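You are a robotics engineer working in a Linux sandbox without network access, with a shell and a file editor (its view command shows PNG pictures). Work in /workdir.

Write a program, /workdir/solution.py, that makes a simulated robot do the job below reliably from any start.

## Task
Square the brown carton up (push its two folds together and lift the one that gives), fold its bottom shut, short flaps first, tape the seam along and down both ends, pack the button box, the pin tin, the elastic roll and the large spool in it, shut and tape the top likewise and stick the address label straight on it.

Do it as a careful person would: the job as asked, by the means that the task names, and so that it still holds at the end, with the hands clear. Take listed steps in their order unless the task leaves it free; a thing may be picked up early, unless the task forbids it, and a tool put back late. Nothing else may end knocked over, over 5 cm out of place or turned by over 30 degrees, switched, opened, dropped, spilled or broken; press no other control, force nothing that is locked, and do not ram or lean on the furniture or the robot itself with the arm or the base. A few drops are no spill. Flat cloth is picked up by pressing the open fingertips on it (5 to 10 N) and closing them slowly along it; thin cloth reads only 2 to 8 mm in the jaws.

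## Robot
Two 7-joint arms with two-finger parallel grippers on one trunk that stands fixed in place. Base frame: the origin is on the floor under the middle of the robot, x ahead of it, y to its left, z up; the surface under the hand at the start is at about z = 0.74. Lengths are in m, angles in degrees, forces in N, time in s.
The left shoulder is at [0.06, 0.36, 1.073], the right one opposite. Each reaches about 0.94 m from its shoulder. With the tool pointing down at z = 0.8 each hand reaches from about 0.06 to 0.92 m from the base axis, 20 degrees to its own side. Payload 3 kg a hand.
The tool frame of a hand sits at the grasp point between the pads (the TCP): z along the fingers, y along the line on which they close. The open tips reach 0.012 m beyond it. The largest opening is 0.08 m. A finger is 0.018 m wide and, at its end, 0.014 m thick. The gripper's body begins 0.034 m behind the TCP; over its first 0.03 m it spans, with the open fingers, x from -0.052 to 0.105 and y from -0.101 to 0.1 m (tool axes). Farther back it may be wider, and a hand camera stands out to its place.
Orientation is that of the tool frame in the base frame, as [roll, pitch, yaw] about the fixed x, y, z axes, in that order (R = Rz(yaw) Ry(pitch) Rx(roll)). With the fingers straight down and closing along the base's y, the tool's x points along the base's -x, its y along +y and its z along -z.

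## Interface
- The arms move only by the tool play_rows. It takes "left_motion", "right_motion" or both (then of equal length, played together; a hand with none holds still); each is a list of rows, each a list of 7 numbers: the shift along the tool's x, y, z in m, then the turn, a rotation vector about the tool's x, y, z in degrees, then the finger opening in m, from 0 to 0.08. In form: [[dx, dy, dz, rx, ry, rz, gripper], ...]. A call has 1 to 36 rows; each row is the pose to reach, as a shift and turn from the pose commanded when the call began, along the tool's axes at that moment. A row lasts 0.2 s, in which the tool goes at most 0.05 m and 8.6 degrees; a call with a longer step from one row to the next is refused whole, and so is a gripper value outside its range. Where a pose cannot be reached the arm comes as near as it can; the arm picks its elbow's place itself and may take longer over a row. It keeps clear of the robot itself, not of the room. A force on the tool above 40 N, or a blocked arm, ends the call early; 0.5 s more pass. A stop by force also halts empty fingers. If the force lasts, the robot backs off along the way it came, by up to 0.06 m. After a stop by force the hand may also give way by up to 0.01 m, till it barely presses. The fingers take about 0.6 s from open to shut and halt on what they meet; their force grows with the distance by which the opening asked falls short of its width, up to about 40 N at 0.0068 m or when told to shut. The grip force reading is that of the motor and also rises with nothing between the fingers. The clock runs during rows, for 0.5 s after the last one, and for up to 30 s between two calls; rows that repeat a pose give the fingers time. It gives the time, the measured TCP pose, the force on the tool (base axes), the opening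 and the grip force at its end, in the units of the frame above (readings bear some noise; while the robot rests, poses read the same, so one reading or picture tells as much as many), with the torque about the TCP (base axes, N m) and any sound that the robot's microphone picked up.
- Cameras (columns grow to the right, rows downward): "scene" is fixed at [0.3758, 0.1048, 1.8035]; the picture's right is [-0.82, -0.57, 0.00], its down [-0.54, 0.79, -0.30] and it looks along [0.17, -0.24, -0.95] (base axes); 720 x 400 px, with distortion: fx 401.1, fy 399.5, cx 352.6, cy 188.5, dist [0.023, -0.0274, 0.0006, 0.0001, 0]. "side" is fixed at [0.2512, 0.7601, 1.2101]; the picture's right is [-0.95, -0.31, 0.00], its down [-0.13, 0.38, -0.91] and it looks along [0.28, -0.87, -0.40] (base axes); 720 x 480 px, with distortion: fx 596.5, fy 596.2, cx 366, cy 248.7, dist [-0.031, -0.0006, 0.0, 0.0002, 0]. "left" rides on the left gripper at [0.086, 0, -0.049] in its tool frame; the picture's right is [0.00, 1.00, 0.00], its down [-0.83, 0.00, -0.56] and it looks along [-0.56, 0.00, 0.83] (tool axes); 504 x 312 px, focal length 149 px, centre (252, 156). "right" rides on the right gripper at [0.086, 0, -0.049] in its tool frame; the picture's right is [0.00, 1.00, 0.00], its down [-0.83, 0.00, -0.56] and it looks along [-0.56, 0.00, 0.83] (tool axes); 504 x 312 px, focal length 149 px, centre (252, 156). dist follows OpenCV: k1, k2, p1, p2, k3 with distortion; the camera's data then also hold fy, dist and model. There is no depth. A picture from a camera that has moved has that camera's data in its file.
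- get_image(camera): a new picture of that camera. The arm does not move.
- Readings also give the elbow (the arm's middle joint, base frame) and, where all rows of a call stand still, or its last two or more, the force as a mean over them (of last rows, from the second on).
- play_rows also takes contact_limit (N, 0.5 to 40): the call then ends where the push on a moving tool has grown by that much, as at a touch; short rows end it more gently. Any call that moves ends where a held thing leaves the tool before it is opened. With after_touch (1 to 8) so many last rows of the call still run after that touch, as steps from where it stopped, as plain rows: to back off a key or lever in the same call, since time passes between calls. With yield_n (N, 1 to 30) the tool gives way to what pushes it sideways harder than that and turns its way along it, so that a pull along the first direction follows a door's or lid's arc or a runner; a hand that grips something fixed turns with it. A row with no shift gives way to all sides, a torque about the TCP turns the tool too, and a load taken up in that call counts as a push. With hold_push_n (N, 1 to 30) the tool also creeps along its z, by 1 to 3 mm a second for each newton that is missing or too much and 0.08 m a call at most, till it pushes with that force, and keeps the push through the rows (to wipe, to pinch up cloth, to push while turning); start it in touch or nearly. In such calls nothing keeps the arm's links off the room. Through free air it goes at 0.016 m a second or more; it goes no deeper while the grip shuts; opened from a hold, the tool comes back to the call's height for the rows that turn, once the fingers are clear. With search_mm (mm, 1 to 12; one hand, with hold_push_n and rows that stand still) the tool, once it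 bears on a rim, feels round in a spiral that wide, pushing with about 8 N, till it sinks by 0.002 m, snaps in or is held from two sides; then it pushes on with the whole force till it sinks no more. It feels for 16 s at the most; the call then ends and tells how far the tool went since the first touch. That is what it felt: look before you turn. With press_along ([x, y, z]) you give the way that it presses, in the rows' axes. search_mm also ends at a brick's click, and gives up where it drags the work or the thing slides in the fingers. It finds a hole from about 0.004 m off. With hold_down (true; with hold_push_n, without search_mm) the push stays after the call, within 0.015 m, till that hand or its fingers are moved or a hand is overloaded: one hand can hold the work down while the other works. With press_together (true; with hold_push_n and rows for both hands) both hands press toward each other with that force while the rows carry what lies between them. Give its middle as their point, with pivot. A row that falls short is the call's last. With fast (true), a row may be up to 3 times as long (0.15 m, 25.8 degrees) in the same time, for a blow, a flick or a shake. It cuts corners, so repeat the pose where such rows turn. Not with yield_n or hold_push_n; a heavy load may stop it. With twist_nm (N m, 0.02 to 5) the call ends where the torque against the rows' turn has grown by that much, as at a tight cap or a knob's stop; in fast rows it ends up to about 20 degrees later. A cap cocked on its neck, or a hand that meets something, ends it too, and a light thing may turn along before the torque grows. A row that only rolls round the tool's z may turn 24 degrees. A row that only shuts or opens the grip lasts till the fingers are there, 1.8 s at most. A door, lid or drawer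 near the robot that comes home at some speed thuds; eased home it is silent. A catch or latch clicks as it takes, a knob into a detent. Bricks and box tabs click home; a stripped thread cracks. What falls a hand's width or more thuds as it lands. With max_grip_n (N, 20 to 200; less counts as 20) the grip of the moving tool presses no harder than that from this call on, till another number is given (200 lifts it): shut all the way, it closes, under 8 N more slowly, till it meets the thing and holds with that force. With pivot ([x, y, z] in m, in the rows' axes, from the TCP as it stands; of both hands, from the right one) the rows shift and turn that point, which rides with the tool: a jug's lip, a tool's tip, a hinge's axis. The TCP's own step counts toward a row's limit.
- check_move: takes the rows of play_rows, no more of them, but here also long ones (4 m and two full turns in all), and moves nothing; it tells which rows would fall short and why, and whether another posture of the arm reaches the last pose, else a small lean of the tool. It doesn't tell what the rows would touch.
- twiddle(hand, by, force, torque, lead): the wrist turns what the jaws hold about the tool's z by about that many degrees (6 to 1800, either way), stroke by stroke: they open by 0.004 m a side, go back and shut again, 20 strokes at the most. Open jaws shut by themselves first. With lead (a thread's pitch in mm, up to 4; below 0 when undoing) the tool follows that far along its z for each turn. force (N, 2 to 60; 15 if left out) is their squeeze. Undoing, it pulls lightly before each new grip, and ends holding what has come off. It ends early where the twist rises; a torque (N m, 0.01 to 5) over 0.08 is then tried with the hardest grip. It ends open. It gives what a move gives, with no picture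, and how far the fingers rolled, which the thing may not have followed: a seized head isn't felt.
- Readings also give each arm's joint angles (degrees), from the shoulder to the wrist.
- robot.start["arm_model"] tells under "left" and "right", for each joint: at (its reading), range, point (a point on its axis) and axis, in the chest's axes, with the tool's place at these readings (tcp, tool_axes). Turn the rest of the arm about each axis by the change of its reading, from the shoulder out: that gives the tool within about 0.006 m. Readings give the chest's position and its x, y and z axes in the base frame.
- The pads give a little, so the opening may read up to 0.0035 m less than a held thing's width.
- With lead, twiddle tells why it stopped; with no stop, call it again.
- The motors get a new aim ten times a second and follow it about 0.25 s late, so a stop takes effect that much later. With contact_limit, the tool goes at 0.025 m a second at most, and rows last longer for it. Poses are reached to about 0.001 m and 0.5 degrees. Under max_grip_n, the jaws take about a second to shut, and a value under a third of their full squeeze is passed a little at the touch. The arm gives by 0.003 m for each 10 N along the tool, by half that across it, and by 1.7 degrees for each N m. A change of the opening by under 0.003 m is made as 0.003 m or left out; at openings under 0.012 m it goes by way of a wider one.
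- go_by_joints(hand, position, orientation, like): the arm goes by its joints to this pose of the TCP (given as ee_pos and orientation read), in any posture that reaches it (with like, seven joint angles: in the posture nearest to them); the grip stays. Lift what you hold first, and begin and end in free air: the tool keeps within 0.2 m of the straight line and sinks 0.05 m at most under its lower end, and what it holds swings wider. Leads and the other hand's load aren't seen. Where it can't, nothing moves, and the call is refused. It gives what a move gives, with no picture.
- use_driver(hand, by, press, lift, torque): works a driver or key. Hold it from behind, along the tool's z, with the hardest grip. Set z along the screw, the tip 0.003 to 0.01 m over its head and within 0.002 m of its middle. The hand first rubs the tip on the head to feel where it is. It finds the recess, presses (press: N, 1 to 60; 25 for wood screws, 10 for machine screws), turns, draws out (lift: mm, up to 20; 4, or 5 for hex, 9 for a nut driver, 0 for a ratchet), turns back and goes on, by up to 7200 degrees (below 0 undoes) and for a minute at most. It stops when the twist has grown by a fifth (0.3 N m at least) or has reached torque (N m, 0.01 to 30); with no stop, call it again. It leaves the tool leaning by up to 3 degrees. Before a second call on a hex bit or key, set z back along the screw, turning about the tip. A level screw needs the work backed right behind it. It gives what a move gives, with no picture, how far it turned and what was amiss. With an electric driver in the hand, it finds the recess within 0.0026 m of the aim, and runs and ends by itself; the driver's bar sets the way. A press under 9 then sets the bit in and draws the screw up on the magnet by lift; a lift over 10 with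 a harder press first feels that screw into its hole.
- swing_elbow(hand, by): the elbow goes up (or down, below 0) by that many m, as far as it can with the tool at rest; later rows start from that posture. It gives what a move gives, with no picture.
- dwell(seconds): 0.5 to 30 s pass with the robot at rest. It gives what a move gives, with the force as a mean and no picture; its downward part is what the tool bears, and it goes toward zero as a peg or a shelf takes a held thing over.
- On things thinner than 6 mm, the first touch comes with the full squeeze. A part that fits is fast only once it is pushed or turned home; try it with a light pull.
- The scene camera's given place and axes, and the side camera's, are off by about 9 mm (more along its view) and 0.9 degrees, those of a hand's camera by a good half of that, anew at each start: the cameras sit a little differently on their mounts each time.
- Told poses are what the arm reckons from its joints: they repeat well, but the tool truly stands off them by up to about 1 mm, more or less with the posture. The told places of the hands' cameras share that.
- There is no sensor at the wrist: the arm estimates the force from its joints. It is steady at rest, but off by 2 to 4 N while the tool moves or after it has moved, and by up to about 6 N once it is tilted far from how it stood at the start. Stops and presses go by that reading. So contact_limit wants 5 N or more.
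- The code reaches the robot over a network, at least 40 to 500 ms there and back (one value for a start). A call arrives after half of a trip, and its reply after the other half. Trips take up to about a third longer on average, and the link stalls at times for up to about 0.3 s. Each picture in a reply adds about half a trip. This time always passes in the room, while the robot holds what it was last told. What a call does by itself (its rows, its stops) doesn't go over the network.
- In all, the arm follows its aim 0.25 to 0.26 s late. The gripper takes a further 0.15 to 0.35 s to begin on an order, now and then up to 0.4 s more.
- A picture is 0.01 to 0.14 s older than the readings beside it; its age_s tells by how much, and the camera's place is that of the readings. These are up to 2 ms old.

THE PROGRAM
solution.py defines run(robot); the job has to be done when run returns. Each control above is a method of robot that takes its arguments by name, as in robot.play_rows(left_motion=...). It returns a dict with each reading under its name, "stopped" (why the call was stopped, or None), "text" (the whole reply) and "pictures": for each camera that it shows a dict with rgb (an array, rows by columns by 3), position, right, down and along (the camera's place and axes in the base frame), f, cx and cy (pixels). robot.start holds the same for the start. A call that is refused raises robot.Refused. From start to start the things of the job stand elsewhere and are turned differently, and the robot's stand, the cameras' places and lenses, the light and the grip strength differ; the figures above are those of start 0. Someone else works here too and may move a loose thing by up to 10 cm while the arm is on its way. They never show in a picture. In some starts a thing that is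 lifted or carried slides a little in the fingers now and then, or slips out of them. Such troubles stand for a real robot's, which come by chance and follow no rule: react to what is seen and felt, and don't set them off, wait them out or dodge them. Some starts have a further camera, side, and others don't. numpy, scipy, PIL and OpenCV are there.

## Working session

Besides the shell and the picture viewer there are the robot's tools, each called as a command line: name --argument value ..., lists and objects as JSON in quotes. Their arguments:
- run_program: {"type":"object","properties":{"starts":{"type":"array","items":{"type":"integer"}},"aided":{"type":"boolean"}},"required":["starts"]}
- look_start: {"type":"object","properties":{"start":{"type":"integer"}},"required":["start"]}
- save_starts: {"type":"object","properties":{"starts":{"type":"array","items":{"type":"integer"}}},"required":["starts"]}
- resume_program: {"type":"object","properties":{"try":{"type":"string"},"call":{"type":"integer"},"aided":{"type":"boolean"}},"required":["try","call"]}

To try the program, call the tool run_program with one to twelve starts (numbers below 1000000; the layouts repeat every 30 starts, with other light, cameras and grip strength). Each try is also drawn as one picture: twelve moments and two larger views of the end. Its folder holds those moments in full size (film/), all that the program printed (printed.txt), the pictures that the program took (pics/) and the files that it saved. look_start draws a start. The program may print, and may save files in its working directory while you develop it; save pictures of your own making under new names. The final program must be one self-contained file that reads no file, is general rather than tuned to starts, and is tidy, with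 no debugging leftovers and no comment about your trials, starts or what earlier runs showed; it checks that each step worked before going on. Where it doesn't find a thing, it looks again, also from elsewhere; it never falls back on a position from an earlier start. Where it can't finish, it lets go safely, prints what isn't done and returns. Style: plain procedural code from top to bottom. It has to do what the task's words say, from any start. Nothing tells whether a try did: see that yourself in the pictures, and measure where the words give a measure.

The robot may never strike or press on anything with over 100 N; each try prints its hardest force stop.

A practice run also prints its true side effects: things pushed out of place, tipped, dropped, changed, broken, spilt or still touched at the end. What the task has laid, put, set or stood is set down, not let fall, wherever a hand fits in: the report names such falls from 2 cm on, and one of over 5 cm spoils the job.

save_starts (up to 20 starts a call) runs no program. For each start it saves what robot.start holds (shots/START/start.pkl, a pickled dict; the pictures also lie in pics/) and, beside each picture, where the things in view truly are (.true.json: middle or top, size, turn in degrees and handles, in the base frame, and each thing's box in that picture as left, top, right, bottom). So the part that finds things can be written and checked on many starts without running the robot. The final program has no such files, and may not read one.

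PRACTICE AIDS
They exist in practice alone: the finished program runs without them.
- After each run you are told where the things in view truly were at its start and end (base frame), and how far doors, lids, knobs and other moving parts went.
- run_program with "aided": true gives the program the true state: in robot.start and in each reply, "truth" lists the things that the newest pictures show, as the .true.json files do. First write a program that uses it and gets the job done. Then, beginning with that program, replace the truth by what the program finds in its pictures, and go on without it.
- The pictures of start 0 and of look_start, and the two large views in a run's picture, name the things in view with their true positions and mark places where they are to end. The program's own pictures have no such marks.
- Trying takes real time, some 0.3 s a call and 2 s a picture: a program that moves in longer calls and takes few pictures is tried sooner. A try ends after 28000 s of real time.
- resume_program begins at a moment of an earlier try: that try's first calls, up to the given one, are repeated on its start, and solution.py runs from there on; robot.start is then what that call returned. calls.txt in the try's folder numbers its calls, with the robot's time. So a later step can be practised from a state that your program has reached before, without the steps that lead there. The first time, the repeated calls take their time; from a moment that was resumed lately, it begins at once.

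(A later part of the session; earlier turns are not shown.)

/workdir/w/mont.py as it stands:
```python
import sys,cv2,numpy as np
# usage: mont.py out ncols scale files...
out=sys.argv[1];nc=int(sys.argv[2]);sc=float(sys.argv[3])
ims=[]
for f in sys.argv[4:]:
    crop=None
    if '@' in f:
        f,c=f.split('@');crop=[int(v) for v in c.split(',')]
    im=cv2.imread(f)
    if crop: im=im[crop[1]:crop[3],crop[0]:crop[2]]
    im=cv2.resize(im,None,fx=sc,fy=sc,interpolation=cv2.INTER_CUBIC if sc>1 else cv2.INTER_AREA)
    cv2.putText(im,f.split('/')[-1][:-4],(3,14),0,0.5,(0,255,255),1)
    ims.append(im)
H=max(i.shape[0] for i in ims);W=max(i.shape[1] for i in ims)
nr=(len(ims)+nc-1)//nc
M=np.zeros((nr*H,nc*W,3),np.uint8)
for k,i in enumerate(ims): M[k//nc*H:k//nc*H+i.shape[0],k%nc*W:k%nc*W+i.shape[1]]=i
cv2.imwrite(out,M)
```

View /workdir/w/a.png

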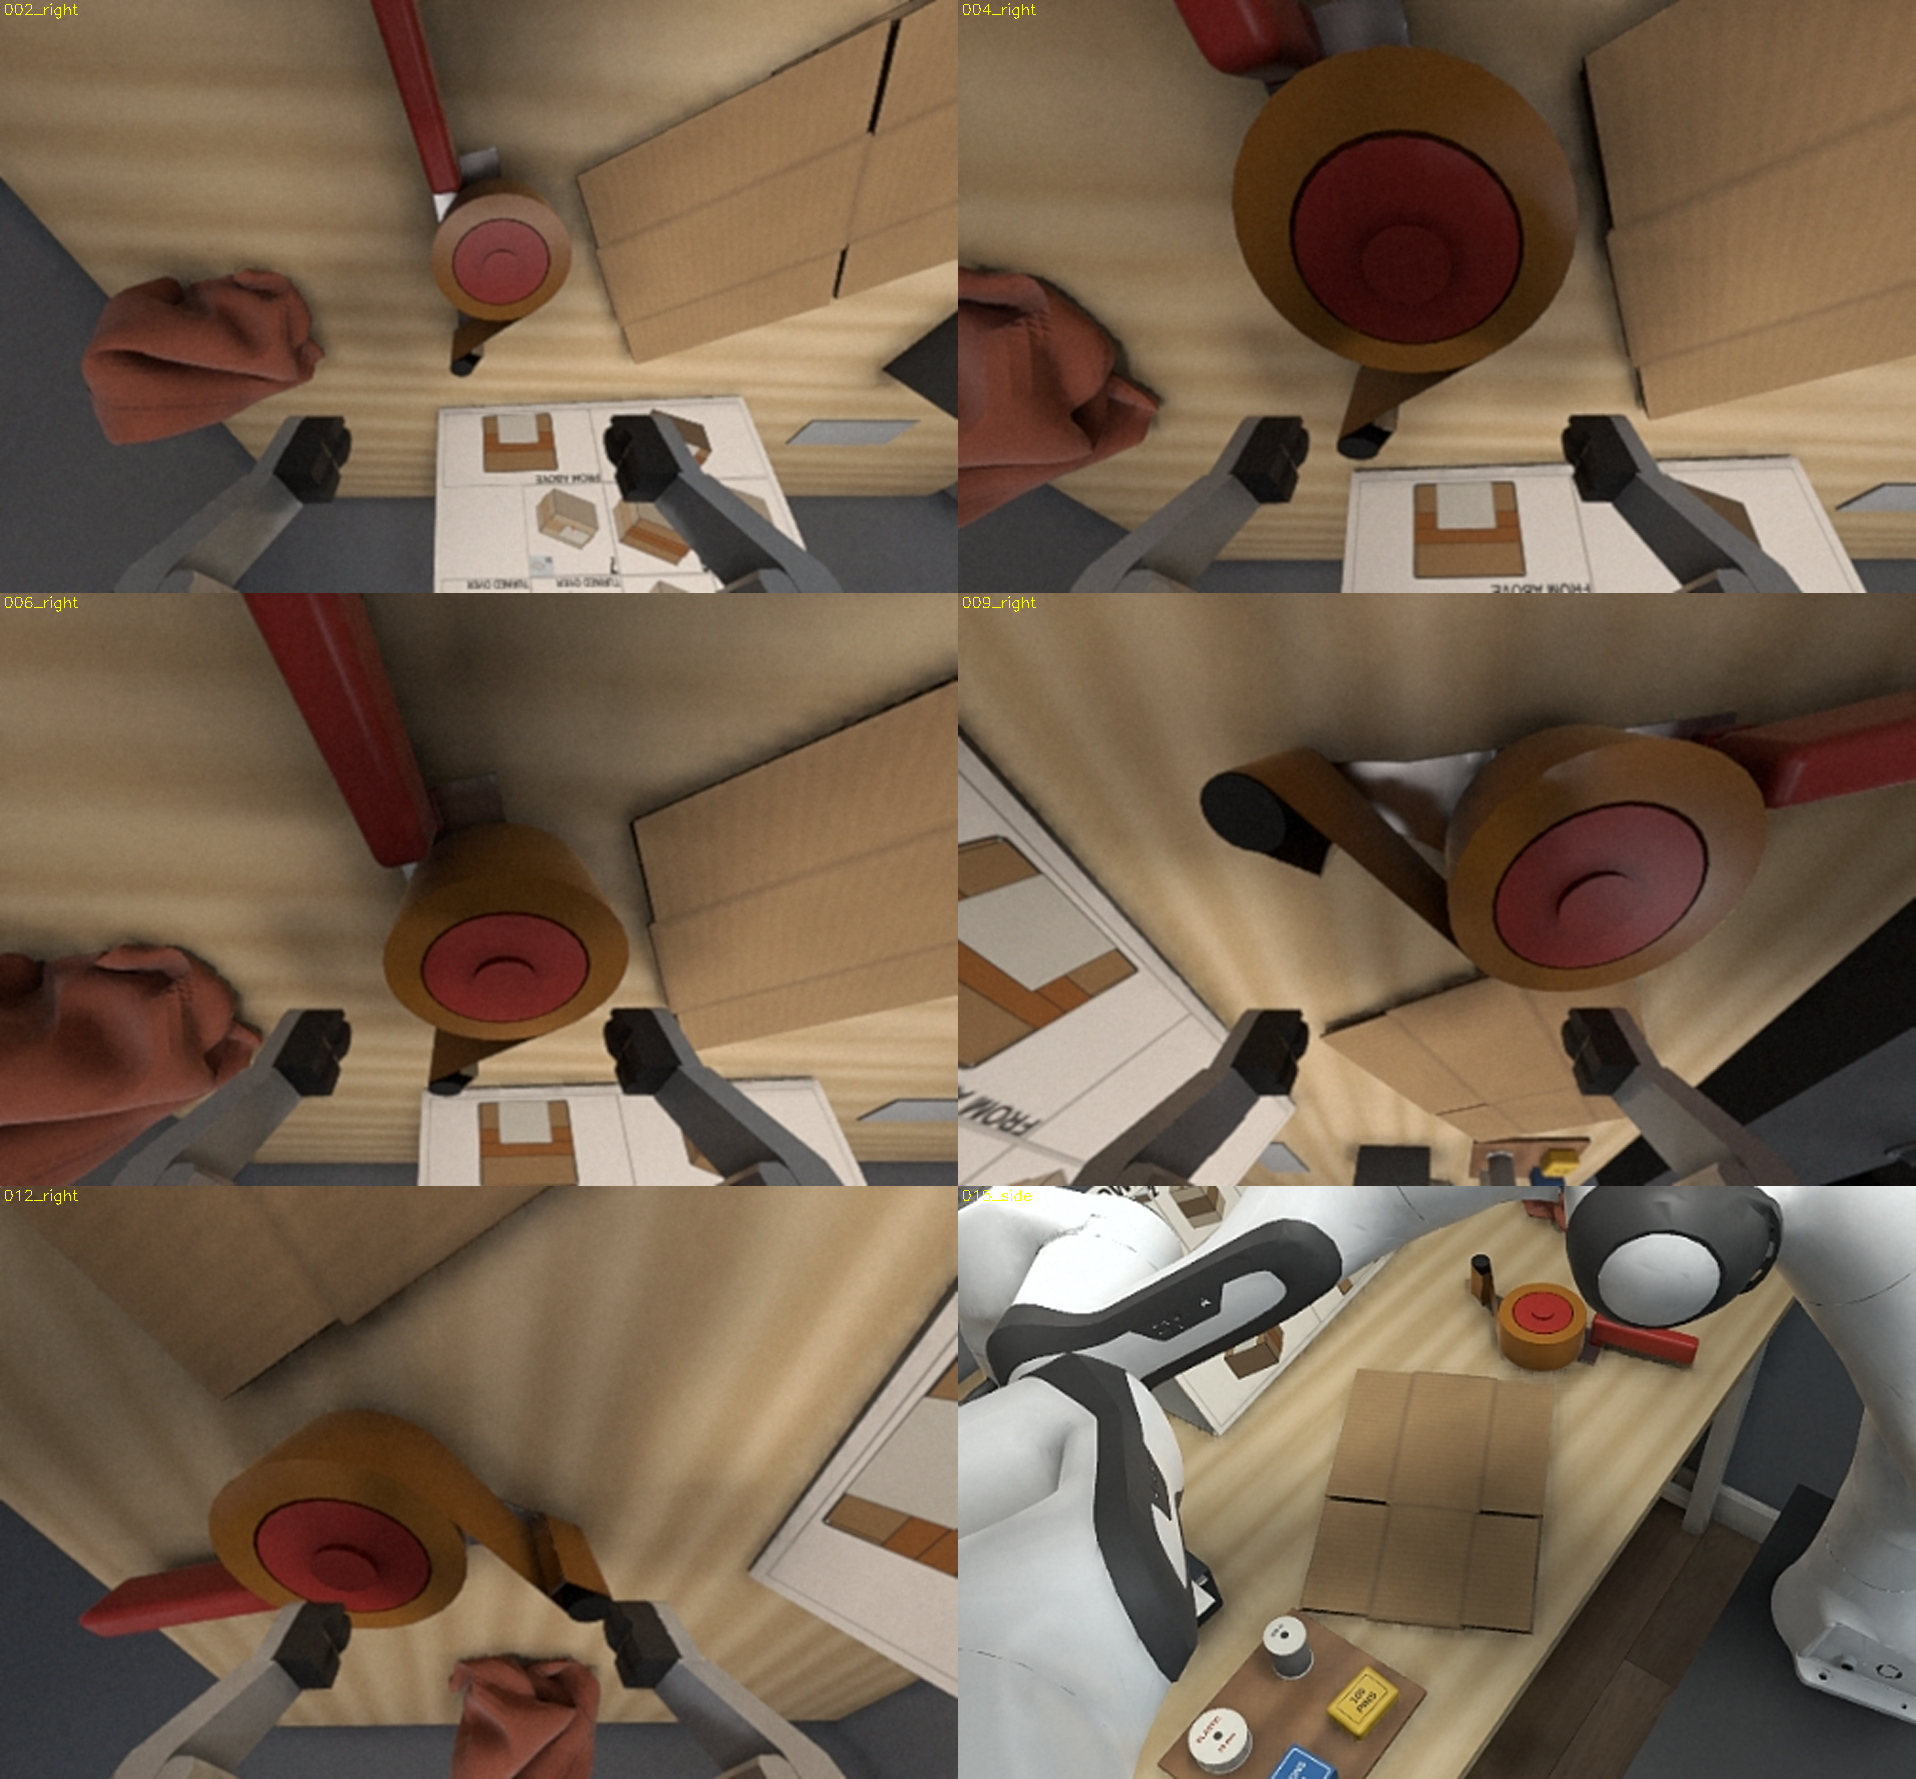

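```bash
mkdir -p /workdir/w; cd /workdir; cat > w/lib.py <<'E'
import numpy as np, json, os, sys, time, pickle, cv2
from scipy.spatial.transform import Rotation as Rot
np.set_printoptions(precision=4,suppress=True,linewidth=200)
X,Y,Z=np.eye(3)
S={'cmd':{},'g':{},'n':0}
def V(*a): return np.array(a,float)
def unit(v): v=np.array(v,float); return v/np.linalg.norm(v)
def rot(ax,deg): return Rot.from_rotvec(unit(ax)*np.radians(deg)).as_matrix()
def frame(z,x):
    z=unit(z);x=np.array(x,float);x=unit(x-z*(x@z))
    return np.c_[x,np.cross(z,x),z]
def down(yaw=0): return rot(Z,yaw)@frame(-Z,-X)
def meas(h):
    r=S['r']; return np.array(r[h+'_ee_pos']), Rot.from_euler('xyz',r[h+'_orientation'],degrees=True).as_matrix()
def force(h): return np.array(S['r'][h+'_force'])
def width(h): return S['r'][h+'_width']
def init(robot):
    S['robot']=robot;S['r']=robot.start
    if 'left_ee_pos' not in S['r']: S['r']=robot.dwell(seconds=0.5)
    for h in('left','right'):
        S['cmd'][h]=meas(h);S['g'][h]=0.08 if width(h)>0.078 else 0.0
def sync(h): S['cmd'][h]=meas(h)
def ang(A,B): return np.degrees(Rot.from_matrix(A.T@B).magnitude())
def lerp(a,b,t):
    return (a[0]+(b[0]-a[0])*t, a[1]@Rot.from_rotvec(Rot.from_matrix(a[1].T@b[1]).as_rotvec()*t).as_matrix())
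def move(left=None,right=None,v=0.04,w=8.0,hold=0,quiet=False,**kw):
    """each: list of (p,R[,g]) ; None entries keep."""
    paths={h:(p if isinstance(p,list) else [p]) for h,p in(('left',left),('right',right)) if p is not None}
    n=max(len(p) for p in paths.values())
    cur={h:S['cmd'][h] for h in paths}; g={h:S['g'][h] for h in paths}
    rows={h:[] for h in paths}
    for i in range(n):
        nxt={};k=1
        for h,p in paths.items():
            q=p[min(i,len(p)-1)]
            nxt[h]=(cur[h][0] if q[0] is None else np.array(q[0],float),cur[h][1] if q[1] is None else q[1])
            if len(q)>2: g[h]=q[2]
            k=max(k,int(np.ceil(np.linalg.norm(nxt[h][0]-cur[h][0])/v-1e-6)),int(np.ceil(ang(cur[h][1],nxt[h][1])/w-1e-6)))
        for h in paths:
            rows[h]+=[lerp(cur[h],nxt[h],j/k)+(g[h],) for j in range(1,k+1)]
        cur=nxt
    for h in paths: rows[h]+=[rows[h][-1]]*hold
    N=len(next(iter(rows.values())));i=0
    while i<N:
        j=i+1
        while j<N and j-i<36 and all(ang(S['cmd'][h][1],rows[h][j][1])<170 for h in paths): j+=1
        a={}
        for h in paths:
            p0,R0=S['cmd'][h]
            a[h+'_motion']=[[float(x) for x in list(R0.T@(p-p0))+list(np.degrees(Rot.from_matrix(R0.T@R).as_rotvec()))+[gg]] for p,R,gg in rows[h][i:j]]
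        r=S['r']=S['robot'].play_rows(**a,**kw)
        for h in paths:
            S['cmd'][h]=rows[h][j-1][:2];S['g'][h]=rows[h][j-1][2]
            e=np.linalg.norm(meas(h)[0]-S['cmd'][h][0]);ea=ang(meas(h)[1],S['cmd'][h][1])
            if r['stopped'] or 'hold_push_n' in kw or 'yield_n' in kw or e>0.012 or ea>6: sync(h)
            if not quiet: print(f"t={r['time']:.1f} {h[0].upper()} p={meas(h)[0]} err={e*1000:.1f}mm/{ea:.1f} F={force(h)} w={width(h)} j={np.round(r[h+'_joint angles']).astype(int)}")
        ex=[l for l in r['text'].split('\n') if not l.startswith(('time','left_','right_','chest','left joints','right joints'))]
        if r['stopped'] or ex: print('   !!',r['stopped'],ex)
        if r['stopped']: return r
        i=j
    return r
def grip(h,g,hold=3,**kw): return move(**{h:(None,None,g)},hold=hold,**kw)
def rel(h,d,**kw): return move(**{h:(S['cmd'][h][0]+np.array(d,float),None)},**kw)
def go(h,p,R=None,g=None,**kw): return move(**{h:(p,R) if g is None else (p,R,g)},**kw)
def joints(h,p,R,like=None):
    kw={} if like is None else {'like':[float(x) for x in like]}
    r=S['r']=S['robot'].go_by_joints(hand=h,position=[float(x) for x in p],orientation=[float(x) for x in Rot.from_matrix(R).as_euler('xyz',degrees=True)],**kw)
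    sync(h);print(f"t={r['time']:.1f} {h[0].upper()} byjoints p={meas(h)[0]} j={np.round(r[h+'_joint angles']).astype(int)}",r['stopped'])
    return r
def dwell(s):
    S['r']=S['robot'].dwell(seconds=s); return S['r']
def pic(cam,name=None):
    r=S['robot'].get_image(camera=cam);p=r['pictures'][cam]
    if 'truth' in r: S['r']['truth']=r['truth']
    if name:
        cv2.imwrite(name+'.png',p['rgb'][:,:,::-1]);pickle.dump((p,r.get('truth')),open(name+'.pkl','wb'))
    return p
def truth(): return {t['name']:t for t in S['r'].get('truth',[])}
def show(tag='',full=False):
    T=truth();o=[]
    for n,t in T.items():
        if n=='brown carton': o.insert(0,f"C {t['centre']} yaw {t['yaw']} tilt {t['tilt']}")
        elif 'now' in t: o.append(''.join(w[0] for w in n.split()[2:])+(n.split()[2][1] if n.split()[2]=='back' else '')+f"={t['now']:.0f}")
        elif 'tape' in n: o.append(f"{n} {({k:v for k,v in t.items() if k not in('name','box')})}")
    print('TRUTH',tag,' '.join(o))
    if full: print(T)
def ray(p,uv):
    uv=np.array(uv,float).reshape(-1,1,2)
    K=np.array([[p['f'],0,p['cx']],[0,p.get('fy',p['f']),p['cy']],[0,0,1]])
    n=cv2.undistortPoints(uv,K,np.array(p.get('dist',[0]*5),float)).reshape(-1,2)
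    return n[:,:1]*np.array(p['right'])+n[:,1:]*np.array(p['down'])+np.array(p['along'])
def onz(p,uv,z):
    d=ray(p,uv);o=np.array(p['position']);return o+d*((z-o[2])/d[:,2:])
def proj(p,P):
    P=np.array(P,float);q=(P.reshape(-1,3)-np.array(p['position']))@np.array([p['right'],p['down'],p['along']]).T
    x,y=q[:,0]/q[:,2],q[:,1]/q[:,2]
    k1,k2,p1,p2,k3=p.get('dist',[0]*5);r2=np.minimum(x*x+y*y,4);s=1+k1*r2+k2*r2*r2+k3*r2**3
    u=(x*s+2*p1*x*y+p2*(r2+2*x*x))*p['f']+p['cx'];v=(y*s+p1*(r2+2*y*y)+2*p2*x*y)*p.get('fy',p['f'])+p['cy']
    u[q[:,2]<=0.005]=-1e4
    return np.c_[u,v].reshape(P.shape[:-1]+(2,))
def load(f):
    p=json.load(open(f+'.json'));p['rgb']=cv2.imread(f+'.png')[:,:,::-1];return p
def ortho(p,o,a,b,na,nb,res):
    """rows along a, cols along b"""
    A,B=np.meshgrid(np.arange(na),np.arange(nb),indexing='ij')
    uv=proj(p,np.array(o)+A[...,None]*res*np.array(a)+B[...,None]*res*np.array(b)).astype(np.float32)
    return cv2.remap(np.ascontiguousarray(p['rgb']),uv[...,0],uv[...,1],cv2.INTER_CUBIC)
E
cat > /tmp/a.py <<'E'
import sys;sys.path.insert(0,'/workdir/w')
from lib import *
ims=[]
for f,z in(('002',0.798),('002',0.743),('009',0.798),('009',0.743),('012',0.798)):
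    p=load('runs/003_start6/pics/%s_right'%f)
    c=V(0.489,-0.536,z);a=rot(Z,13)@X;b=rot(Z,13)@Y
    im=ortho(p,c+0.17*a+0.08*b,-a,-b,850,400,0.0004)[:,:,::-1].copy()
    for k in range(-16,17,2):
        r=int((0.17-k*0.01)/0.0004);cv2.line(im,(0,r),(400,r),(0,255,0) if k==0 else (90,90,90),1);cv2.putText(im,str(k),(0,r),0,0.4,(255,255,0))
    for k in range(-8,9,2):
        r=int((0.08-k*0.01)/0.0004);cv2.line(im,(r,0),(r,850),(0,255,0) if k==0 else (90,90,90),1);cv2.putText(im,str(k),(r,12),0,0.4,(255,255,0))
    ims.append(im)
cv2.imwrite('w/a.png',np.hstack(ims[:4]))
E
python3 /tmp/a.py
```

```text
(no output)
```

View /workdir/w/a.png

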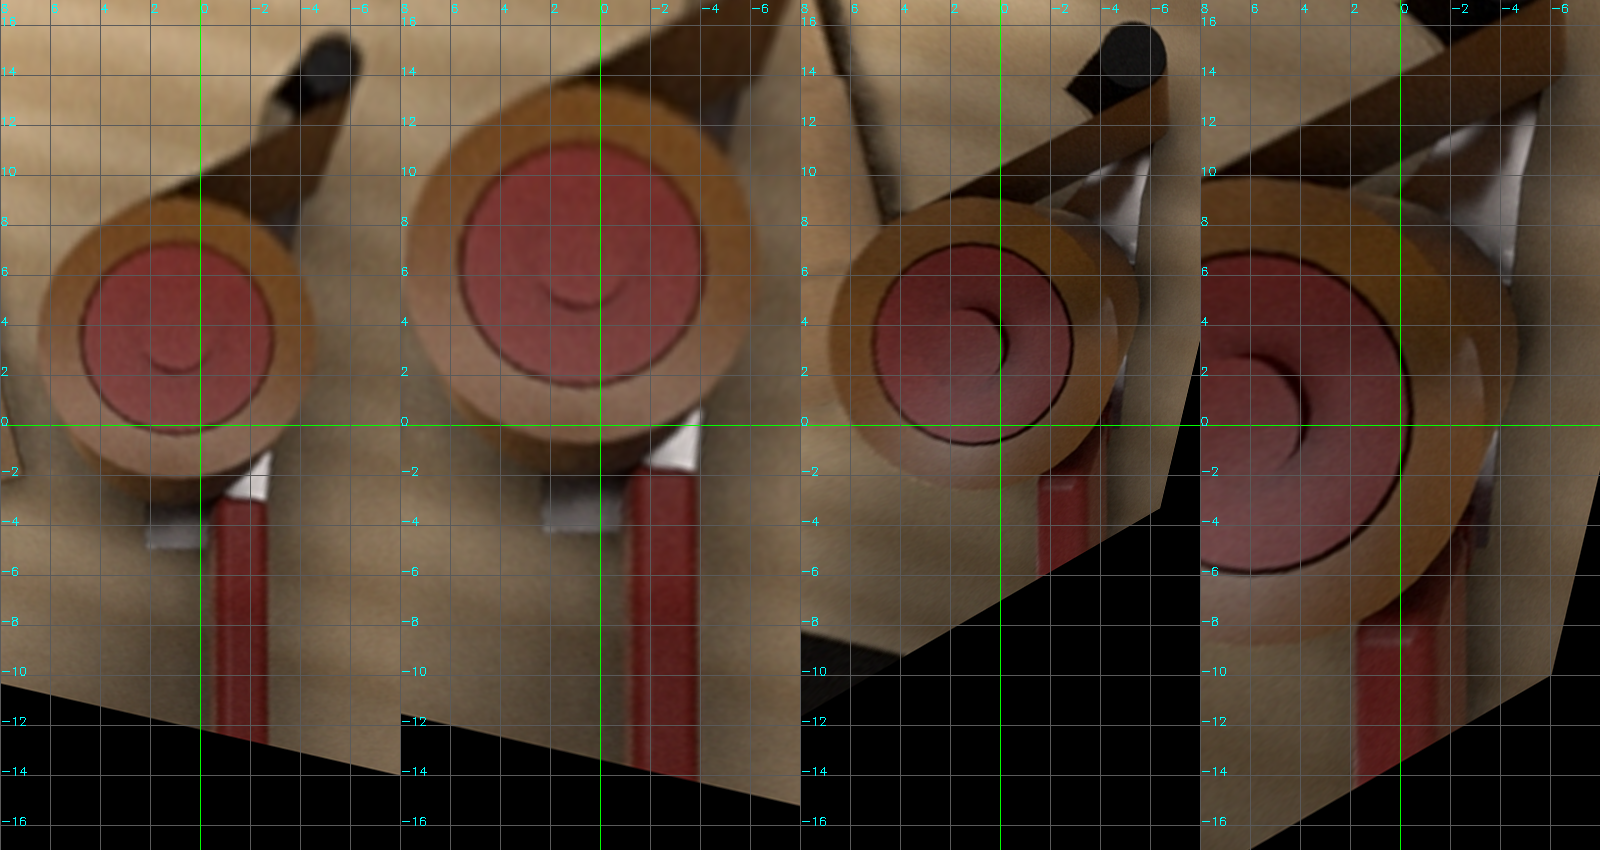

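```bash
cd /workdir; cat > solution.py <<'E'
import sys;sys.path.insert(0,'/workdir/w')
from lib import *
def run(robot):
    init(robot)
    h=V(0.401,-0.574,0.769)
    go('right',h+0.12*Z,down(13),0.08)
    go('right',h,down(13),0.08,v=0.03)
    grip('right',0.0)
    print(S['r']['text'])
    go('right',h+0.03*Z,v=0.01); dwell(1); print(S['r']['text'])
    go('right',h+0.30*Z)
    pic('right','r0')
    head=V(0.236,-0.034,0) # roller from the grasp, gun axes
    Rl=frame(V(0,-0.83,-0.56),V(0,0.56,-0.83))
    c=V(0.55,-0.05,1.05)
    go('left',c+V(0,0.06,0.05),Rl)
    for k,yaw in enumerate((13,50,90,130,165)):
        go('right',c-rot(Z,yaw)@head,down(yaw))
        pic('left','l%d'%k); show()
    go('right',c-rot(Z,90)@head,down(90))
    go('left',c+V(0,0.0,0.07),down(-90))
    pic('left','l9')
    print(S['r']['text'])
E
```

```text
(no output)
```

run_program --starts '[6]' --aided true

```text
start 6: the program ran to its end; ended at 33 s after 21 calls; force stops 0; side effects: np gun is still touched; picture: runs/004_start6/film.png
truly, at the start (base frame, m): brown carton middle [0.464, -0.192, 0.742], turned -62.0 degrees; button box middle [0.4, 0.102, 0.76], turned -86.0 degrees; brown carton inside top [0.424, -0.213, 0.813], turned -62.0 degrees; pin tin middle [0.402, -0.002, 0.758], turned -94.0 degrees; elastic roll middle [0.488, 0.104, 0.76], turned -89.0 degrees; large spool middle [0.49, 0.0, 0.776], turned -89.0 degrees; address label middle [0.624, 0.046, 0.815], turned -95.0 degrees; brown carton back wall middle [0.529, -0.316, 0.751], turned to 178.0 degrees (shut 90.0, open 0.0); brown carton back top flap middle [0.605, -0.276, 0.751], turned to 0.0 degrees (shut 90.0, open 0.0); brown carton back bottom flap middle [0.452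, -0.356, 0.751], turned to 0.0 degrees (shut 90.0, open 0.0); red tape gun middle [0.489, -0.536, 0.769], turned 13.0 degrees; grey cardigan middle [0.645, 0.259, 0.768], its own corners (two of the hem, then the upper outer ends) [[0.653, 0.333, 0.743], [0.715, 0.18, 0.743], [0.644, 0.205, 0.745], [0.588, 0.261, 0.742]], the middle of its top edge [0.703, 0.287, 0.742], 16% lying open; label feeder middle [0.65, 0.043, 0.777], turned -95.0 degrees; carton leaflet middle [0.862, -0.378, 0.873], turned -86.0 degrees; notions board middle [0.445, 0.051, 0.744], turned -89.0 degrees; brown carton front top flap middle [0.54, -0.152, 0.742], turned to 0.0 degrees (shut 90.0, open 0.0)
truly, at the end (base frame, m): brown carton middle [0.464, -0.192, 0.742], turned -62.0 degrees; button box middle [0.4, 0.102, 0.76], turned -86.0 degrees; brown carton inside top [0.424, -0.213, 0.813], turned -62.0 degrees; pin tin middle [0.402, -0.002, 0.758], turned -94.0 degrees; elastic roll middle [0.488, 0.104, 0.76], turned -89.0 degrees; large spool middle [0.49, 0.0, 0.776], turned -89.0 degrees; address label middle [0.624, 0.046, 0.815], turned -95.0 degrees; red tape gun middle [0.498, -0.215, 0.989], turned 90.0 degrees; brown carton back wall middle [0.529, -0.316, 0.751], turned to 178.0 degrees (shut 90.0, open 0.0); brown carton back top flap middle [0.605, -0.276, 0.751], turned to 0.0 degrees (shut 90.0, open 0.0); brown carton back bottom flap middle [0.452, -0.356, 0.751], turned to 0.0 degrees (shut 90.0, open 0.0); brown carton left wall middle [0.45, -0.166, 0.748], turned to 2.0 degrees (shut 90.0, open 0.0); brown carton front top flap middle [0.54, -0.152, 0.742], turned to 0.0 degrees (shut 90.0, open 0.0); brown carton front bottom flap middle [0.387, -0.232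, 0.742], turned to 0.0 degrees (shut 90.0, open 0.0); brown carton left top flap middle [0.523, -0.127, 0.748], turned to 0.0 degrees (shut 90.0, open 0.0); brown carton left bottom flap middle [0.377, -0.204, 0.748], turned to 0.0 degrees (shut 90.0, open 0.0)
truly, parts that move: brown carton back wall turns from 90 (shut) to 0 (open) degrees: 178 at the start, 178 to 178 on the way, 178 at the end; brown carton back top flap turns from 90 (shut) to 0 (open) degrees: 0 at the start, 0 to 0 on the way, 0 at the end; brown carton back bottom flap turns from 90 (shut) to 0 (open) degrees: 0 at the start, 0 to 0 on the way, 0 at the end; brown carton front top flap turns from 90 (shut) to 0 (open) degrees: 0 at the start, 0 to 0 on the way, 0 at the end; brown carton front bottom flap turns from 90 (shut) to 0 (open) degrees: 0 at the start, 0 to 0 on the way, 0 at the end; brown carton left top flap turns from 90 (shut) to 0 (open) degrees: 0 at the start, 0 to 0 on the way, 0 at the end; brown carton left wall turns from 90 (shut) to 0 (open) degrees: 2 at the start, 2 to 2 on the way, 2 at the end; brown carton left bottom flap turns from 90 (shut) to 0 (open) degrees: 0 at the start, 0 to 0 on the way, 0 at the end
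} lbf=0 lw=2 fbf=0 ltf=0 ftf=0
t=21.1 R p=[ 0.3725 -0.2086  1.0503] err=0.5mm/0.4 F=[-0.7 -0.5 -4.4] w=0.0218 j=[ 12 -36  13 155   9  60 -31]
TRUTH  C [0.464, -0.192, 0.742] yaw -62.0 tilt 0 red tape gun {'centre': [0.406, -0.142, 0.989], 'size': [0.307, 0.125, 0.058], 'yaw': 49.0, 'tilt': 40, 'foot_top_z': [0.867, 1.11], 'handles': [[0.373, -0.208, 1.049]]} lbf=0 fbf=0 lw=2 bbfa=0 ltf=0 bwa=178 ftf=0
t=23.2 R p=[ 0.5164 -0.2857  1.0505] err=0.7mm/0.7 F=[-2.   0.3 -5.1] w=0.0218 j=[ 12 -14  -2 137  -1  56 -80]
TRUTH  C [0.464, -0.192, 0.742] yaw -62.0 tilt 0 red tape gun {'centre': [0.5, -0.213, 0.989], 'size': [0.307, 0.125, 0.058], 'yaw': 89.0, 'tilt': 40, 'foot_top_z': [0.867, 1.111], 'handles': [[0.516, -0.285, 1.05]]} bwa=178 btfa=0 bbfa=0 lw=2 ftf=0 fbf=0 ltf=0
t=25.9 R p=[ 0.6756 -0.2525  1.0499] err=0.2mm/0.2 F=[ 0.1 -0.5 -3.9] w=0.0218 j=[  12   14   -2  103    1   63 -120]
TRUTH  C [0.464, -0.192, 0.742] yaw -62.0 tilt 0 red tape gun {'centre': [0.616, -0.208, 0.989], 'size': [0.307, 0.125, 0.058], 'yaw': 130.0, 'tilt': 40, 'foot_top_z': [0.867, 1.11], 'handles': [[0.675, -0.252, 1.049]]} btfa=0 bwa=178 ftf=0 ltf=0 lw=2
t=27.8 R p=[ 0.7694 -0.1441  1.0508] err=0.9mm/0.7 F=[-0.8 -0.5 -4. ] w=0.0218 j=[  14   38    5   66   -2   76 -147]
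TRUTH  C [0.464, -0.192, 0.742] yaw -62.0 tilt 0 red tape gun {'centre': [0.696, -0.141, 0.989], 'size': [0.307, 0.125, 0.058], 'yaw': 164.0, 'tilt': 40, 'foot_top_z': [0.867, 1.111], 'handles': [[0.769, -0.144, 1.049]]} btfa=0 ltf=0 ftf=0 lw=2
t=30.7 R p=[ 0.5155 -0.2861  1.0498] err=0.5mm/0.8 F=[ 0.1  0.8 -4.7] w=0.0218 j=[ 11 -13  -2 136  -1  58 -80]
t=32.8 L p=[ 0.5503 -0.0497  1.1201] err=0.4mm/0.2 F=[-0.2 -0.1 -1.4] w=0.08 j=[ 40  15  -1  92   0  74 -50]
time: 32.8
left_ee_pos: [0.5503, -0.0497, 1.1201]
left_orientation: [180.0, -0.1, 90.2]
left_force: [-0.2, -0.1, -1.4]
left_ft_torque: [0.15, 0.05, 0.09]
left_width: 0.08
left_finger_force: 0.0
left_joint angles: [40.5, 14.6, -0.6, 92.0, 0.1, 73.5, -50.0]
left_elbow: [0.182, 0.2569, 1.358]
right_ee_pos: [0.5153, -0.2864, 1.0503]
right_orientation: [179.8, -0.2, -90.1]
right_force: [0.3, 0.6, -4.5]
right_ft_torque: [-0.36, -0.01, 0.02]
right_width: 0.0218
right_finger_force: 30.7
right_joint angles: [10.9, -13.3, -1.6, 136.6, -0.6, 56.9, -80.2]
right_elbow: [0.068, -0.361, 1.3988]
left joints allow a turn about the tool's z of: [160.0, -170.0]
chest position: [0.0001, 0.0001, 1.073]
chest axes: [[1.0, 0.0, -0.0001], [0.0, 1.0, -0.0002], [0.0001, 0.0002, 1.0]]
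```

```bash
cd /workdir/runs/004_start6; head -30 printed.txt | cut -c1-200 | grep -v left_; python3 ../../w/mont.py /workdir/w/a.png 2 1.8 r0.png l0.png l1.png l2.png l3.png l4.png
```

```text
t=2.2 R p=[ 0.3997 -0.5744  0.8883] err=1.5mm/0.2 F=[ 1.1  0.5 -0.7] w=0.08 j=[-15  -4 -18 156  -3  28 -43]
t=3.7 R p=[ 0.4008 -0.5735  0.7689] err=0.5mm/0.1 F=[-2.9 -0.6  0.5] w=0.08 j=[-20  19  -8 153  17   8 -58]
t=5.7 R p=[ 0.4005 -0.574   0.7689] err=0.5mm/0.1 F=[-1.8 -1.1  0.2] w=0.0218 j=[-20  19  -8 153  17   8 -58]
time: 5.7
right_ee_pos: [0.4005, -0.574, 0.7689]
right_orientation: [-180.0, -0.1, -167.1]
right_force: [-1.8, -1.1, 0.2]
right_mean force: [-2.57, -0.72, 0.51]
right_ft_torque: [0.02, -0.26, 0.01]
right_width: 0.0218
right_finger_force: 31.1
right_joint angles: [-20.4, 19.3, -7.8, 152.8, 17.3, 8.5, -57.8]
right_elbow: [0.2259, -0.4339, 1.3439]
right joints allow a turn about the tool's z of: [210.0, -210.0]
chest position: [0.0, -0.0001, 1.073]
chest axes: [[1.0, 0.0, 0.0], [0.0, 1.0, 0.0], [0.0, 0.0, 1.0]]
t=7.0 R p=[ 0.4003 -0.5739  0.7975] err=1.7mm/0.8 F=[-1.3 -1.2 -4.4] w=0.0218 j=[-15  14 -14 154  11  13 -53]
time: 8.7
```

View /workdir/w/a.png

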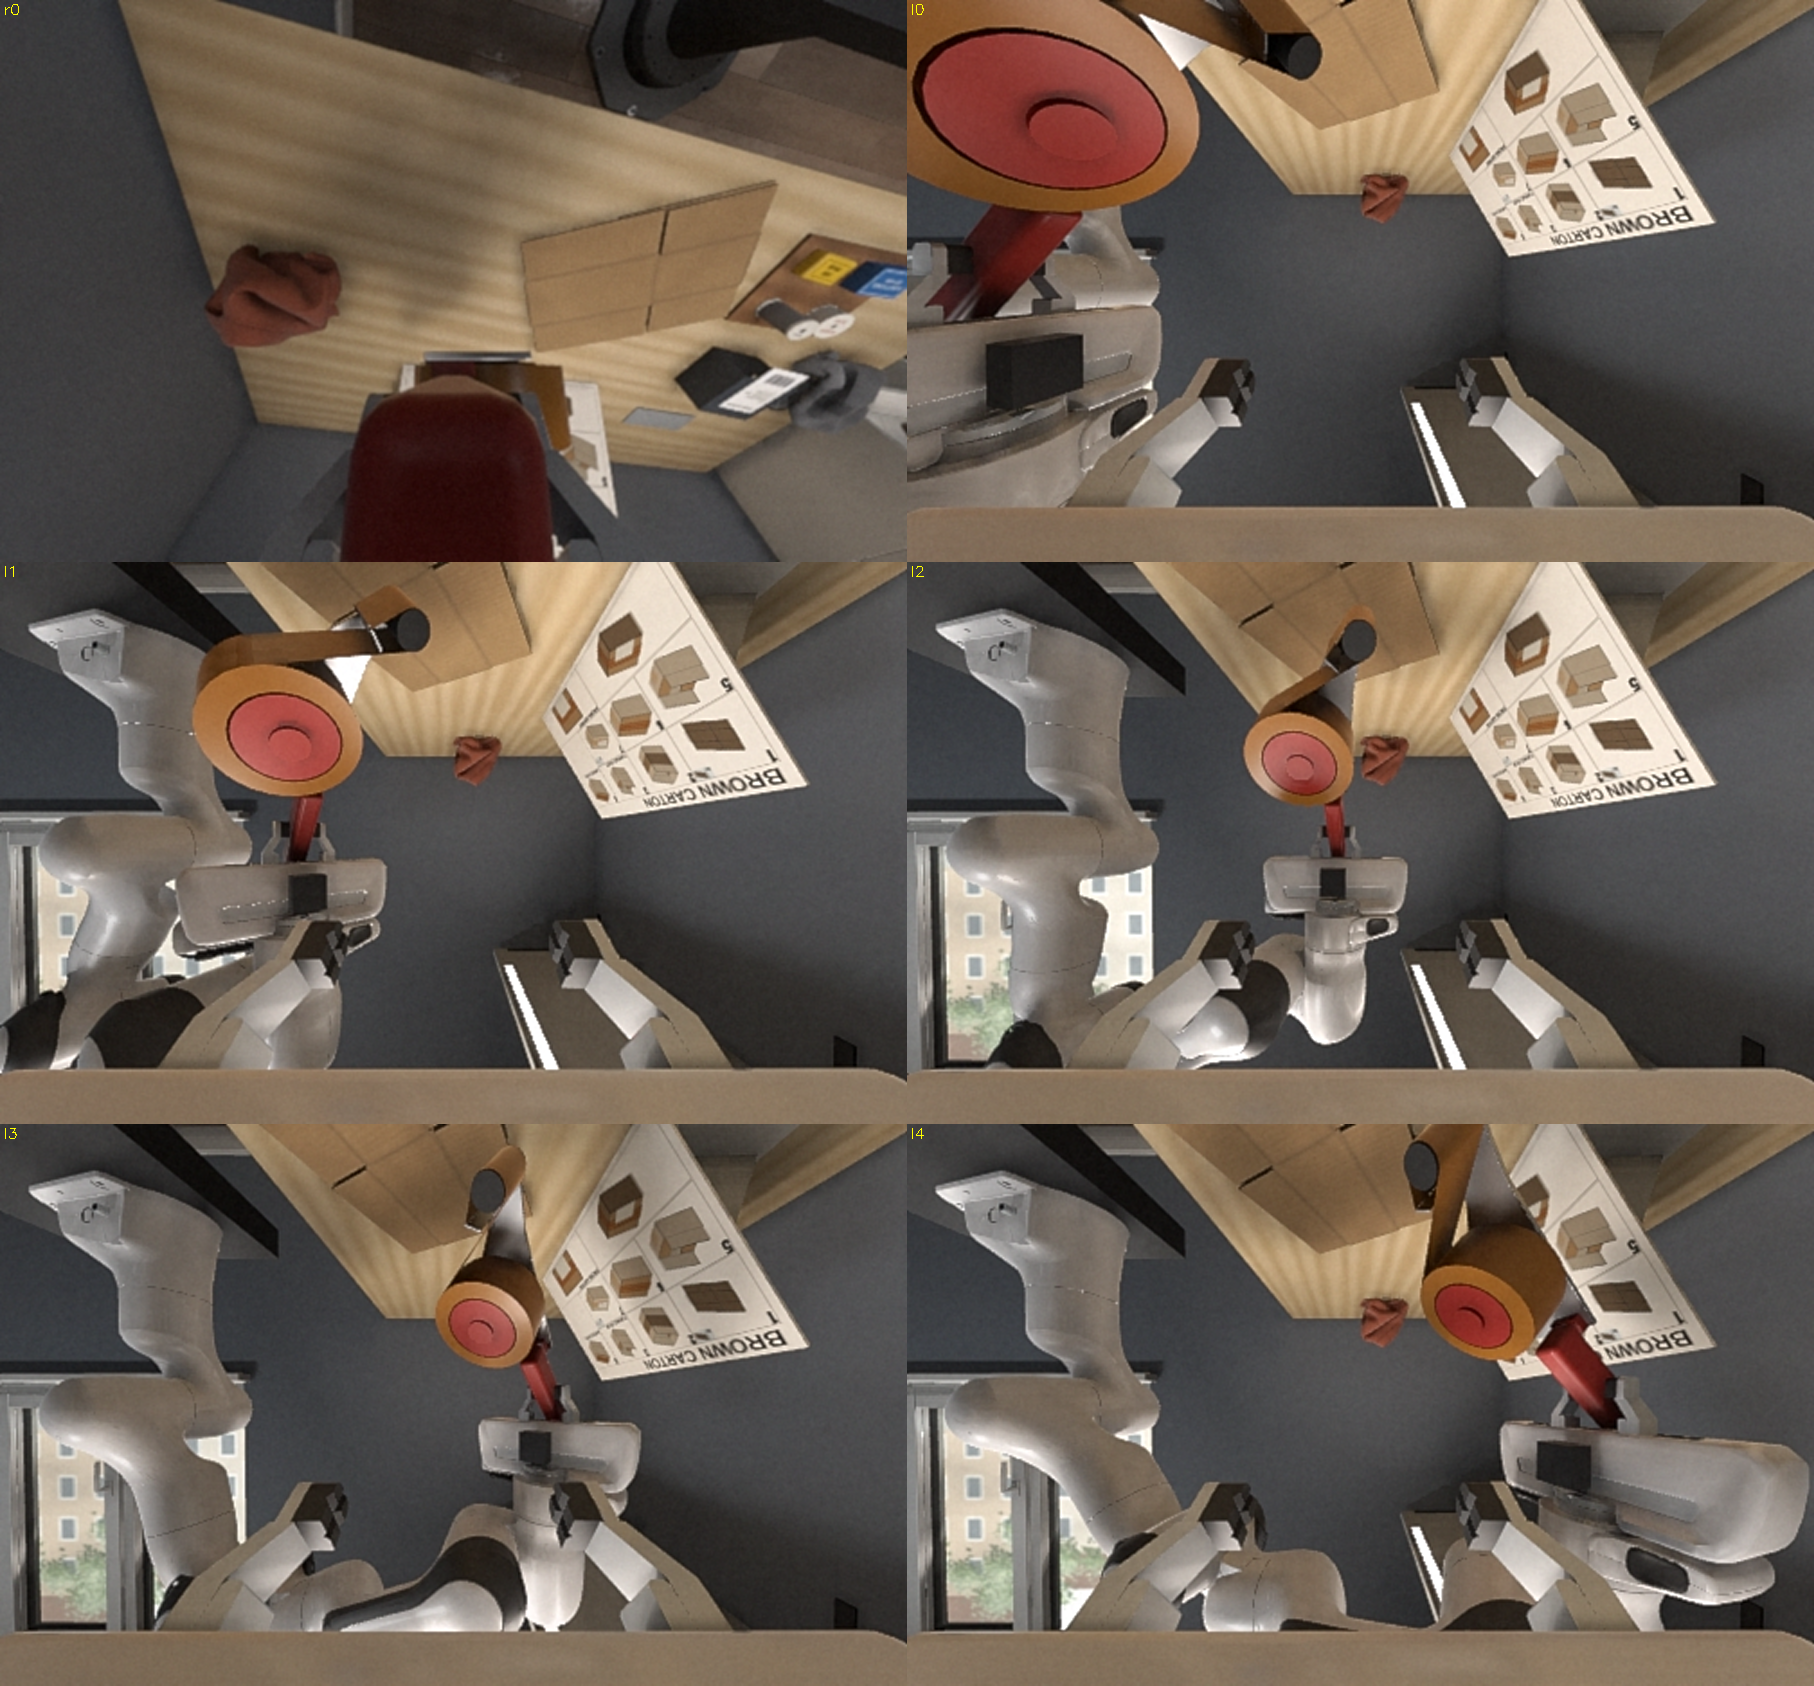

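```bash
cd /workdir; cat > solution.py <<'E'
import sys;sys.path.insert(0,'/workdir/w')
from lib import *
def run(robot):
    init(robot)
    Rl=frame(V(0,-0.83,-0.56),V(0,0.56,-0.83))
    c=V(0.55,-0.15,1.05)
    move(left=(c+V(0,0.17,0.08),Rl,0.08),right=(c,down(0),0.0))
    pic('left','h0');pickle.dump(meas('right'),open('h0_pose.pkl','wb'))
    go('right',c,down(90));pic('left','h1');pickle.dump(meas('right'),open('h1_pose.pkl','wb'))
    go('right',c,down(-90),0.08);pic('left','h2');pickle.dump(meas('right'),open('h2_pose.pkl','wb'))
    a=rot(Z,13)@X
    h=V(0.401,-0.574,0.765)+0.04*a
    go('right',h+0.12*Z,down(13),0.05)
    go('right',h,down(13),0.05,v=0.03)
    grip('right',0.0)
    go('right',h+0.30*Z)
    pic('right','r0');show()
    head=V(0.196,-0.034,0) # roller from the grasp, gun axes
    c=V(0.55,-0.05,1.05)
    go('left',c+V(0,0.035,0.045),Rl)
    for k,yaw in enumerate((0,45,90)):
        go('right',c-rot(Z,yaw)@head,down(yaw))
        pic('left','l%d'%k); show()
    go('left',c+V(0,0.05,0.10),down(-90))
    go('left',c+V(0,-0.06,0.055),down(-90))
    pic('left','l9');pickle.dump(meas('right'),open('l9_pose.pkl','wb'))
    print(S['r']['text'])
E
```

```text
(no output)
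```

run_program --starts '[6]' --aided true

```text
start 6: the program ran to its end; ended at 35 s after 22 calls; force stops 0; side effects: none; picture: runs/005_start6/film.png
truly, at the start (base frame, m): brown carton middle [0.464, -0.192, 0.742], turned -62.0 degrees; button box middle [0.4, 0.102, 0.76], turned -86.0 degrees; brown carton inside top [0.424, -0.213, 0.813], turned -62.0 degrees; pin tin middle [0.402, -0.002, 0.758], turned -94.0 degrees; elastic roll middle [0.488, 0.104, 0.76], turned -89.0 degrees; large spool middle [0.49, 0.0, 0.776], turned -89.0 degrees; address label middle [0.624, 0.046, 0.815], turned -95.0 degrees; brown carton back wall middle [0.529, -0.316, 0.751], turned to 178.0 degrees (shut 90.0, open 0.0); brown carton back top flap middle [0.605, -0.276, 0.751], turned to 0.0 degrees (shut 90.0, open 0.0); brown carton back bottom flap middle [0.452, -0.356, 0.751], turned to 0.0 degrees (shut 90.0, open 0.0); red tape gun middle [0.489, -0.536, 0.769], turned 13.0 degrees; grey cardigan middle [0.645, 0.259, 0.768], its own corners (two of the hem, then the upper outer ends) [[0.653, 0.333, 0.743], [0.715, 0.18, 0.743], [0.644, 0.205, 0.745], [0.588, 0.261, 0.742]], the middle of its top edge [0.703, 0.287, 0.742], 16% lying open; label feeder middle [0.65, 0.043, 0.777], turned -95.0 degrees; carton leaflet middle [0.862, -0.378, 0.873], turned -86.0 degrees; notions board middle [0.445, 0.051, 0.744], turned -89.0 degrees; brown carton front top flap middle [0.54, -0.152, 0.742], turned to 0.0 degrees (shut 90.0, open 0.0)
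truly, at the end (base frame, m): brown carton middle [0.464, -0.192, 0.742], turned -62.0 degrees; button box middle [0.4, 0.102, 0.76], turned -86.0 degrees; brown carton inside top [0.424, -0.213, 0.813], turned -62.0 degrees; pin tin middle [0.402, -0.002, 0.758], turned -94.0 degrees; elastic roll middle [0.488, 0.104, 0.76], turned -89.0 degrees; large spool middle [0.49, 0.0, 0.776], turned -89.0 degrees; address label middle [0.624, 0.046, 0.815], turned -95.0 degrees; brown carton back wall middle [0.529, -0.316, 0.751], turned to 178.0 degrees (shut 90.0, open 0.0); brown carton back top flap middle [0.605, -0.276, 0.751], turned to 0.0 degrees (shut 90.0, open 0.0); brown carton left wall middle [0.45, -0.166, 0.748], turned to 2.0 degrees (shut 90.0, open 0.0); brown carton front top flap middle [0.54, -0.152, 0.742], turned to 0.0 degrees (shut 90.0, open 0.0); brown carton left top flap middle [0.523, -0.127, 0.748], turned to 0.0 degrees (shut 90.0, open 0.0); brown carton back bottom flap middle [0.452, -0.356, 0.751], turned to 0.0 degrees (shut 90.0, open 0.0); brown carton front bottom flap middle [0.387, -0.232, 0.742], turned to 0.0 degrees (shut 90.0, open 0.0); brown carton left bottom flap middle [0.377, -0.204, 0.748], turned to 0.0 degrees (shut 90.0, open 0.0); label feeder middle [0.65, 0.043, 0.777], turned -95.0 degrees
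truly, parts that move: brown carton back wall turns from 90 (shut) to 0 (open) degrees: 178 at the start, 178 to 178 on the way, 178 at the end; brown carton back top flap turns from 90 (shut) to 0 (open) degrees: 0 at the start, 0 to 0 on the way, 0 at the end; brown carton back bottom flap turns from 90 (shut) to 0 (open) degrees: 0 at the start, 0 to 0 on the way, 0 at the end; brown carton front top flap turns from 90 (shut) to 0 (open) degrees: 0 at the start, 0 to 0 on the way, 0 at the end; brown carton left top flap turns from 90 (shut) to 0 (open) degrees: 0 at the start, 0 to 0 on the way, 0 at the end; brown carton left wall turns from 90 (shut) to 0 (open) degrees: 2 at the start, 2 to 2 on the way, 2 at the end; brown carton left bottom flap turns from 90 (shut) to 0 (open) degrees: 0 at the start, 0 to 0 on the way, 0 at the end; brown carton front bottom flap turns from 90 (shut) to 0 (open) degrees: 0 at the start, 0 to 0 on the way, 0 at the end
.4386 -0.5652  0.7646] err=1.4mm/0.2 F=[-0.9 -0.8  0.1] w=0.0498 j=[-14  23 -10 147  20  11 -56]
t=19.6 R p=[ 0.4391 -0.5652  0.7646] err=1.0mm/0.1 F=[-0.5 -1.2  0.2] w=0.0218 j=[-14  23 -10 147  20  11 -56]
t=21.0 R p=[ 0.4395 -0.5654  0.9014] err=163.6mm/0.2 F=[-0.7  0.2 -0.4] w=0.0 j=[ -5  -2 -23 150  -2  32 -40]
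   !! stopped in row 4 (right hand): the held thing left the tool; the commanded pose is now the measured one ['stopped in row 4 (right hand): the held thing left the tool; the commanded pose is now the measured one']
TRUTH  C [0.464, -0.192, 0.742] yaw -62.0 tilt 0 red tape gun {'centre': [0.473, -0.556, 0.769], 'size': [0.307, 0.125, 0.058], 'yaw': 12.0, 'tilt': 0, 'foot_top_z': [0.74, 0.798], 'handles': [[0.385, -0.592, 0.769]]} rbf=-0 bbfa=0 bwa=178 btfa=0 fbf=0 lbf=0
t=22.3 L p=[ 0.5502 -0.015   1.0955] err=0.5mm/0.1 F=[ 2.3 -1.1  1.8] w=0.08 j=[  33    3   -5  121   72   50 -109]
t=26.0 R p=[ 0.3541 -0.0155  1.0499] err=0.5mm/0.2 F=[-0.3 -0.1  0.1] w=0.0 j=[ 21 -17  27 138   9  57  43]
TRUTH  C [0.464, -0.192, 0.742] yaw -62.0 tilt 0 lw=2 lbf=0 ltf=0 fbf=0 ftf=0 btfa=0
t=28.1 R p=[ 0.3879 -0.1642  1.0503] err=0.7mm/0.2 F=[-1.1 -0.5 -0.7] w=0.0 j=[ 23 -28   7 150   4  58 -18]
TRUTH  C [0.464, -0.192, 0.742] yaw -62.0 tilt 0 lbf=0 lw=2 fbf=0 ltf=0 ftf=0 bbfa=0 bwa=178
t=30.2 R p=[ 0.516  -0.2461  1.0504] err=0.4mm/0.1 F=[-1.2  1.1 -0.8] w=0.0 j=[ 23 -12  -9 135  -2  57 -74]
TRUTH  C [0.464, -0.192, 0.742] yaw -62.0 tilt 0 bwa=178 btfa=0 lw=2 ftf=0 ltf=0 bbfa=0 fbf=0 lbf=0 rbf=-0
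t=32.6 L p=[ 0.5505 -0.      1.1499] err=0.5mm/0.2 F=[-0.6  0.9 -0.8] w=0.08 j=[ 39   8  -3  96   0  75 -54]
t=34.4 L p=[ 0.5495 -0.111   1.1056] err=1.3mm/0.3 F=[ 1.  -0.9  0.3] w=0.08 j=[ 33  24  14  82  -6  76 -43]
time: 34.4
left_ee_pos: [0.5495, -0.111, 1.1056]
left_orientation: [180.0, -0.3, 90.0]
left_force: [1.0, -0.9, 0.3]
left_ft_torque: [0.15, 0.19, 0.04]
left_width: 0.08
left_finger_force: 0.0
left_joint angles: [32.8, 23.6, 14.1, 81.7, -6.0, 75.6, -42.8]
left_elbow: [0.2169, 0.235, 1.3301]
right_ee_pos: [0.5165, -0.2463, 1.05]
right_orientation: [-179.8, 0.0, -90.2]
right_force: [-0.5, 0.6, -0.6]
right_ft_torque: [-0.09, -0.1, -0.05]
right_width: 0.0
right_finger_force: 21.3
right_joint angles: [23.0, -12.0, -8.7, 135.2, -2.2, 56.5, -74.2]
right_elbow: [0.0781, -0.366, 1.3991]
left joints allow a turn about the tool's z of: [80.0, 0.0]
chest position: [-0.0001, 0.0001, 1.073]
chest axes: [[1.0, 0.0, 0.0001], [0.0, 1.0, -0.0002], [-0.0001, 0.0002, 1.0]]
```

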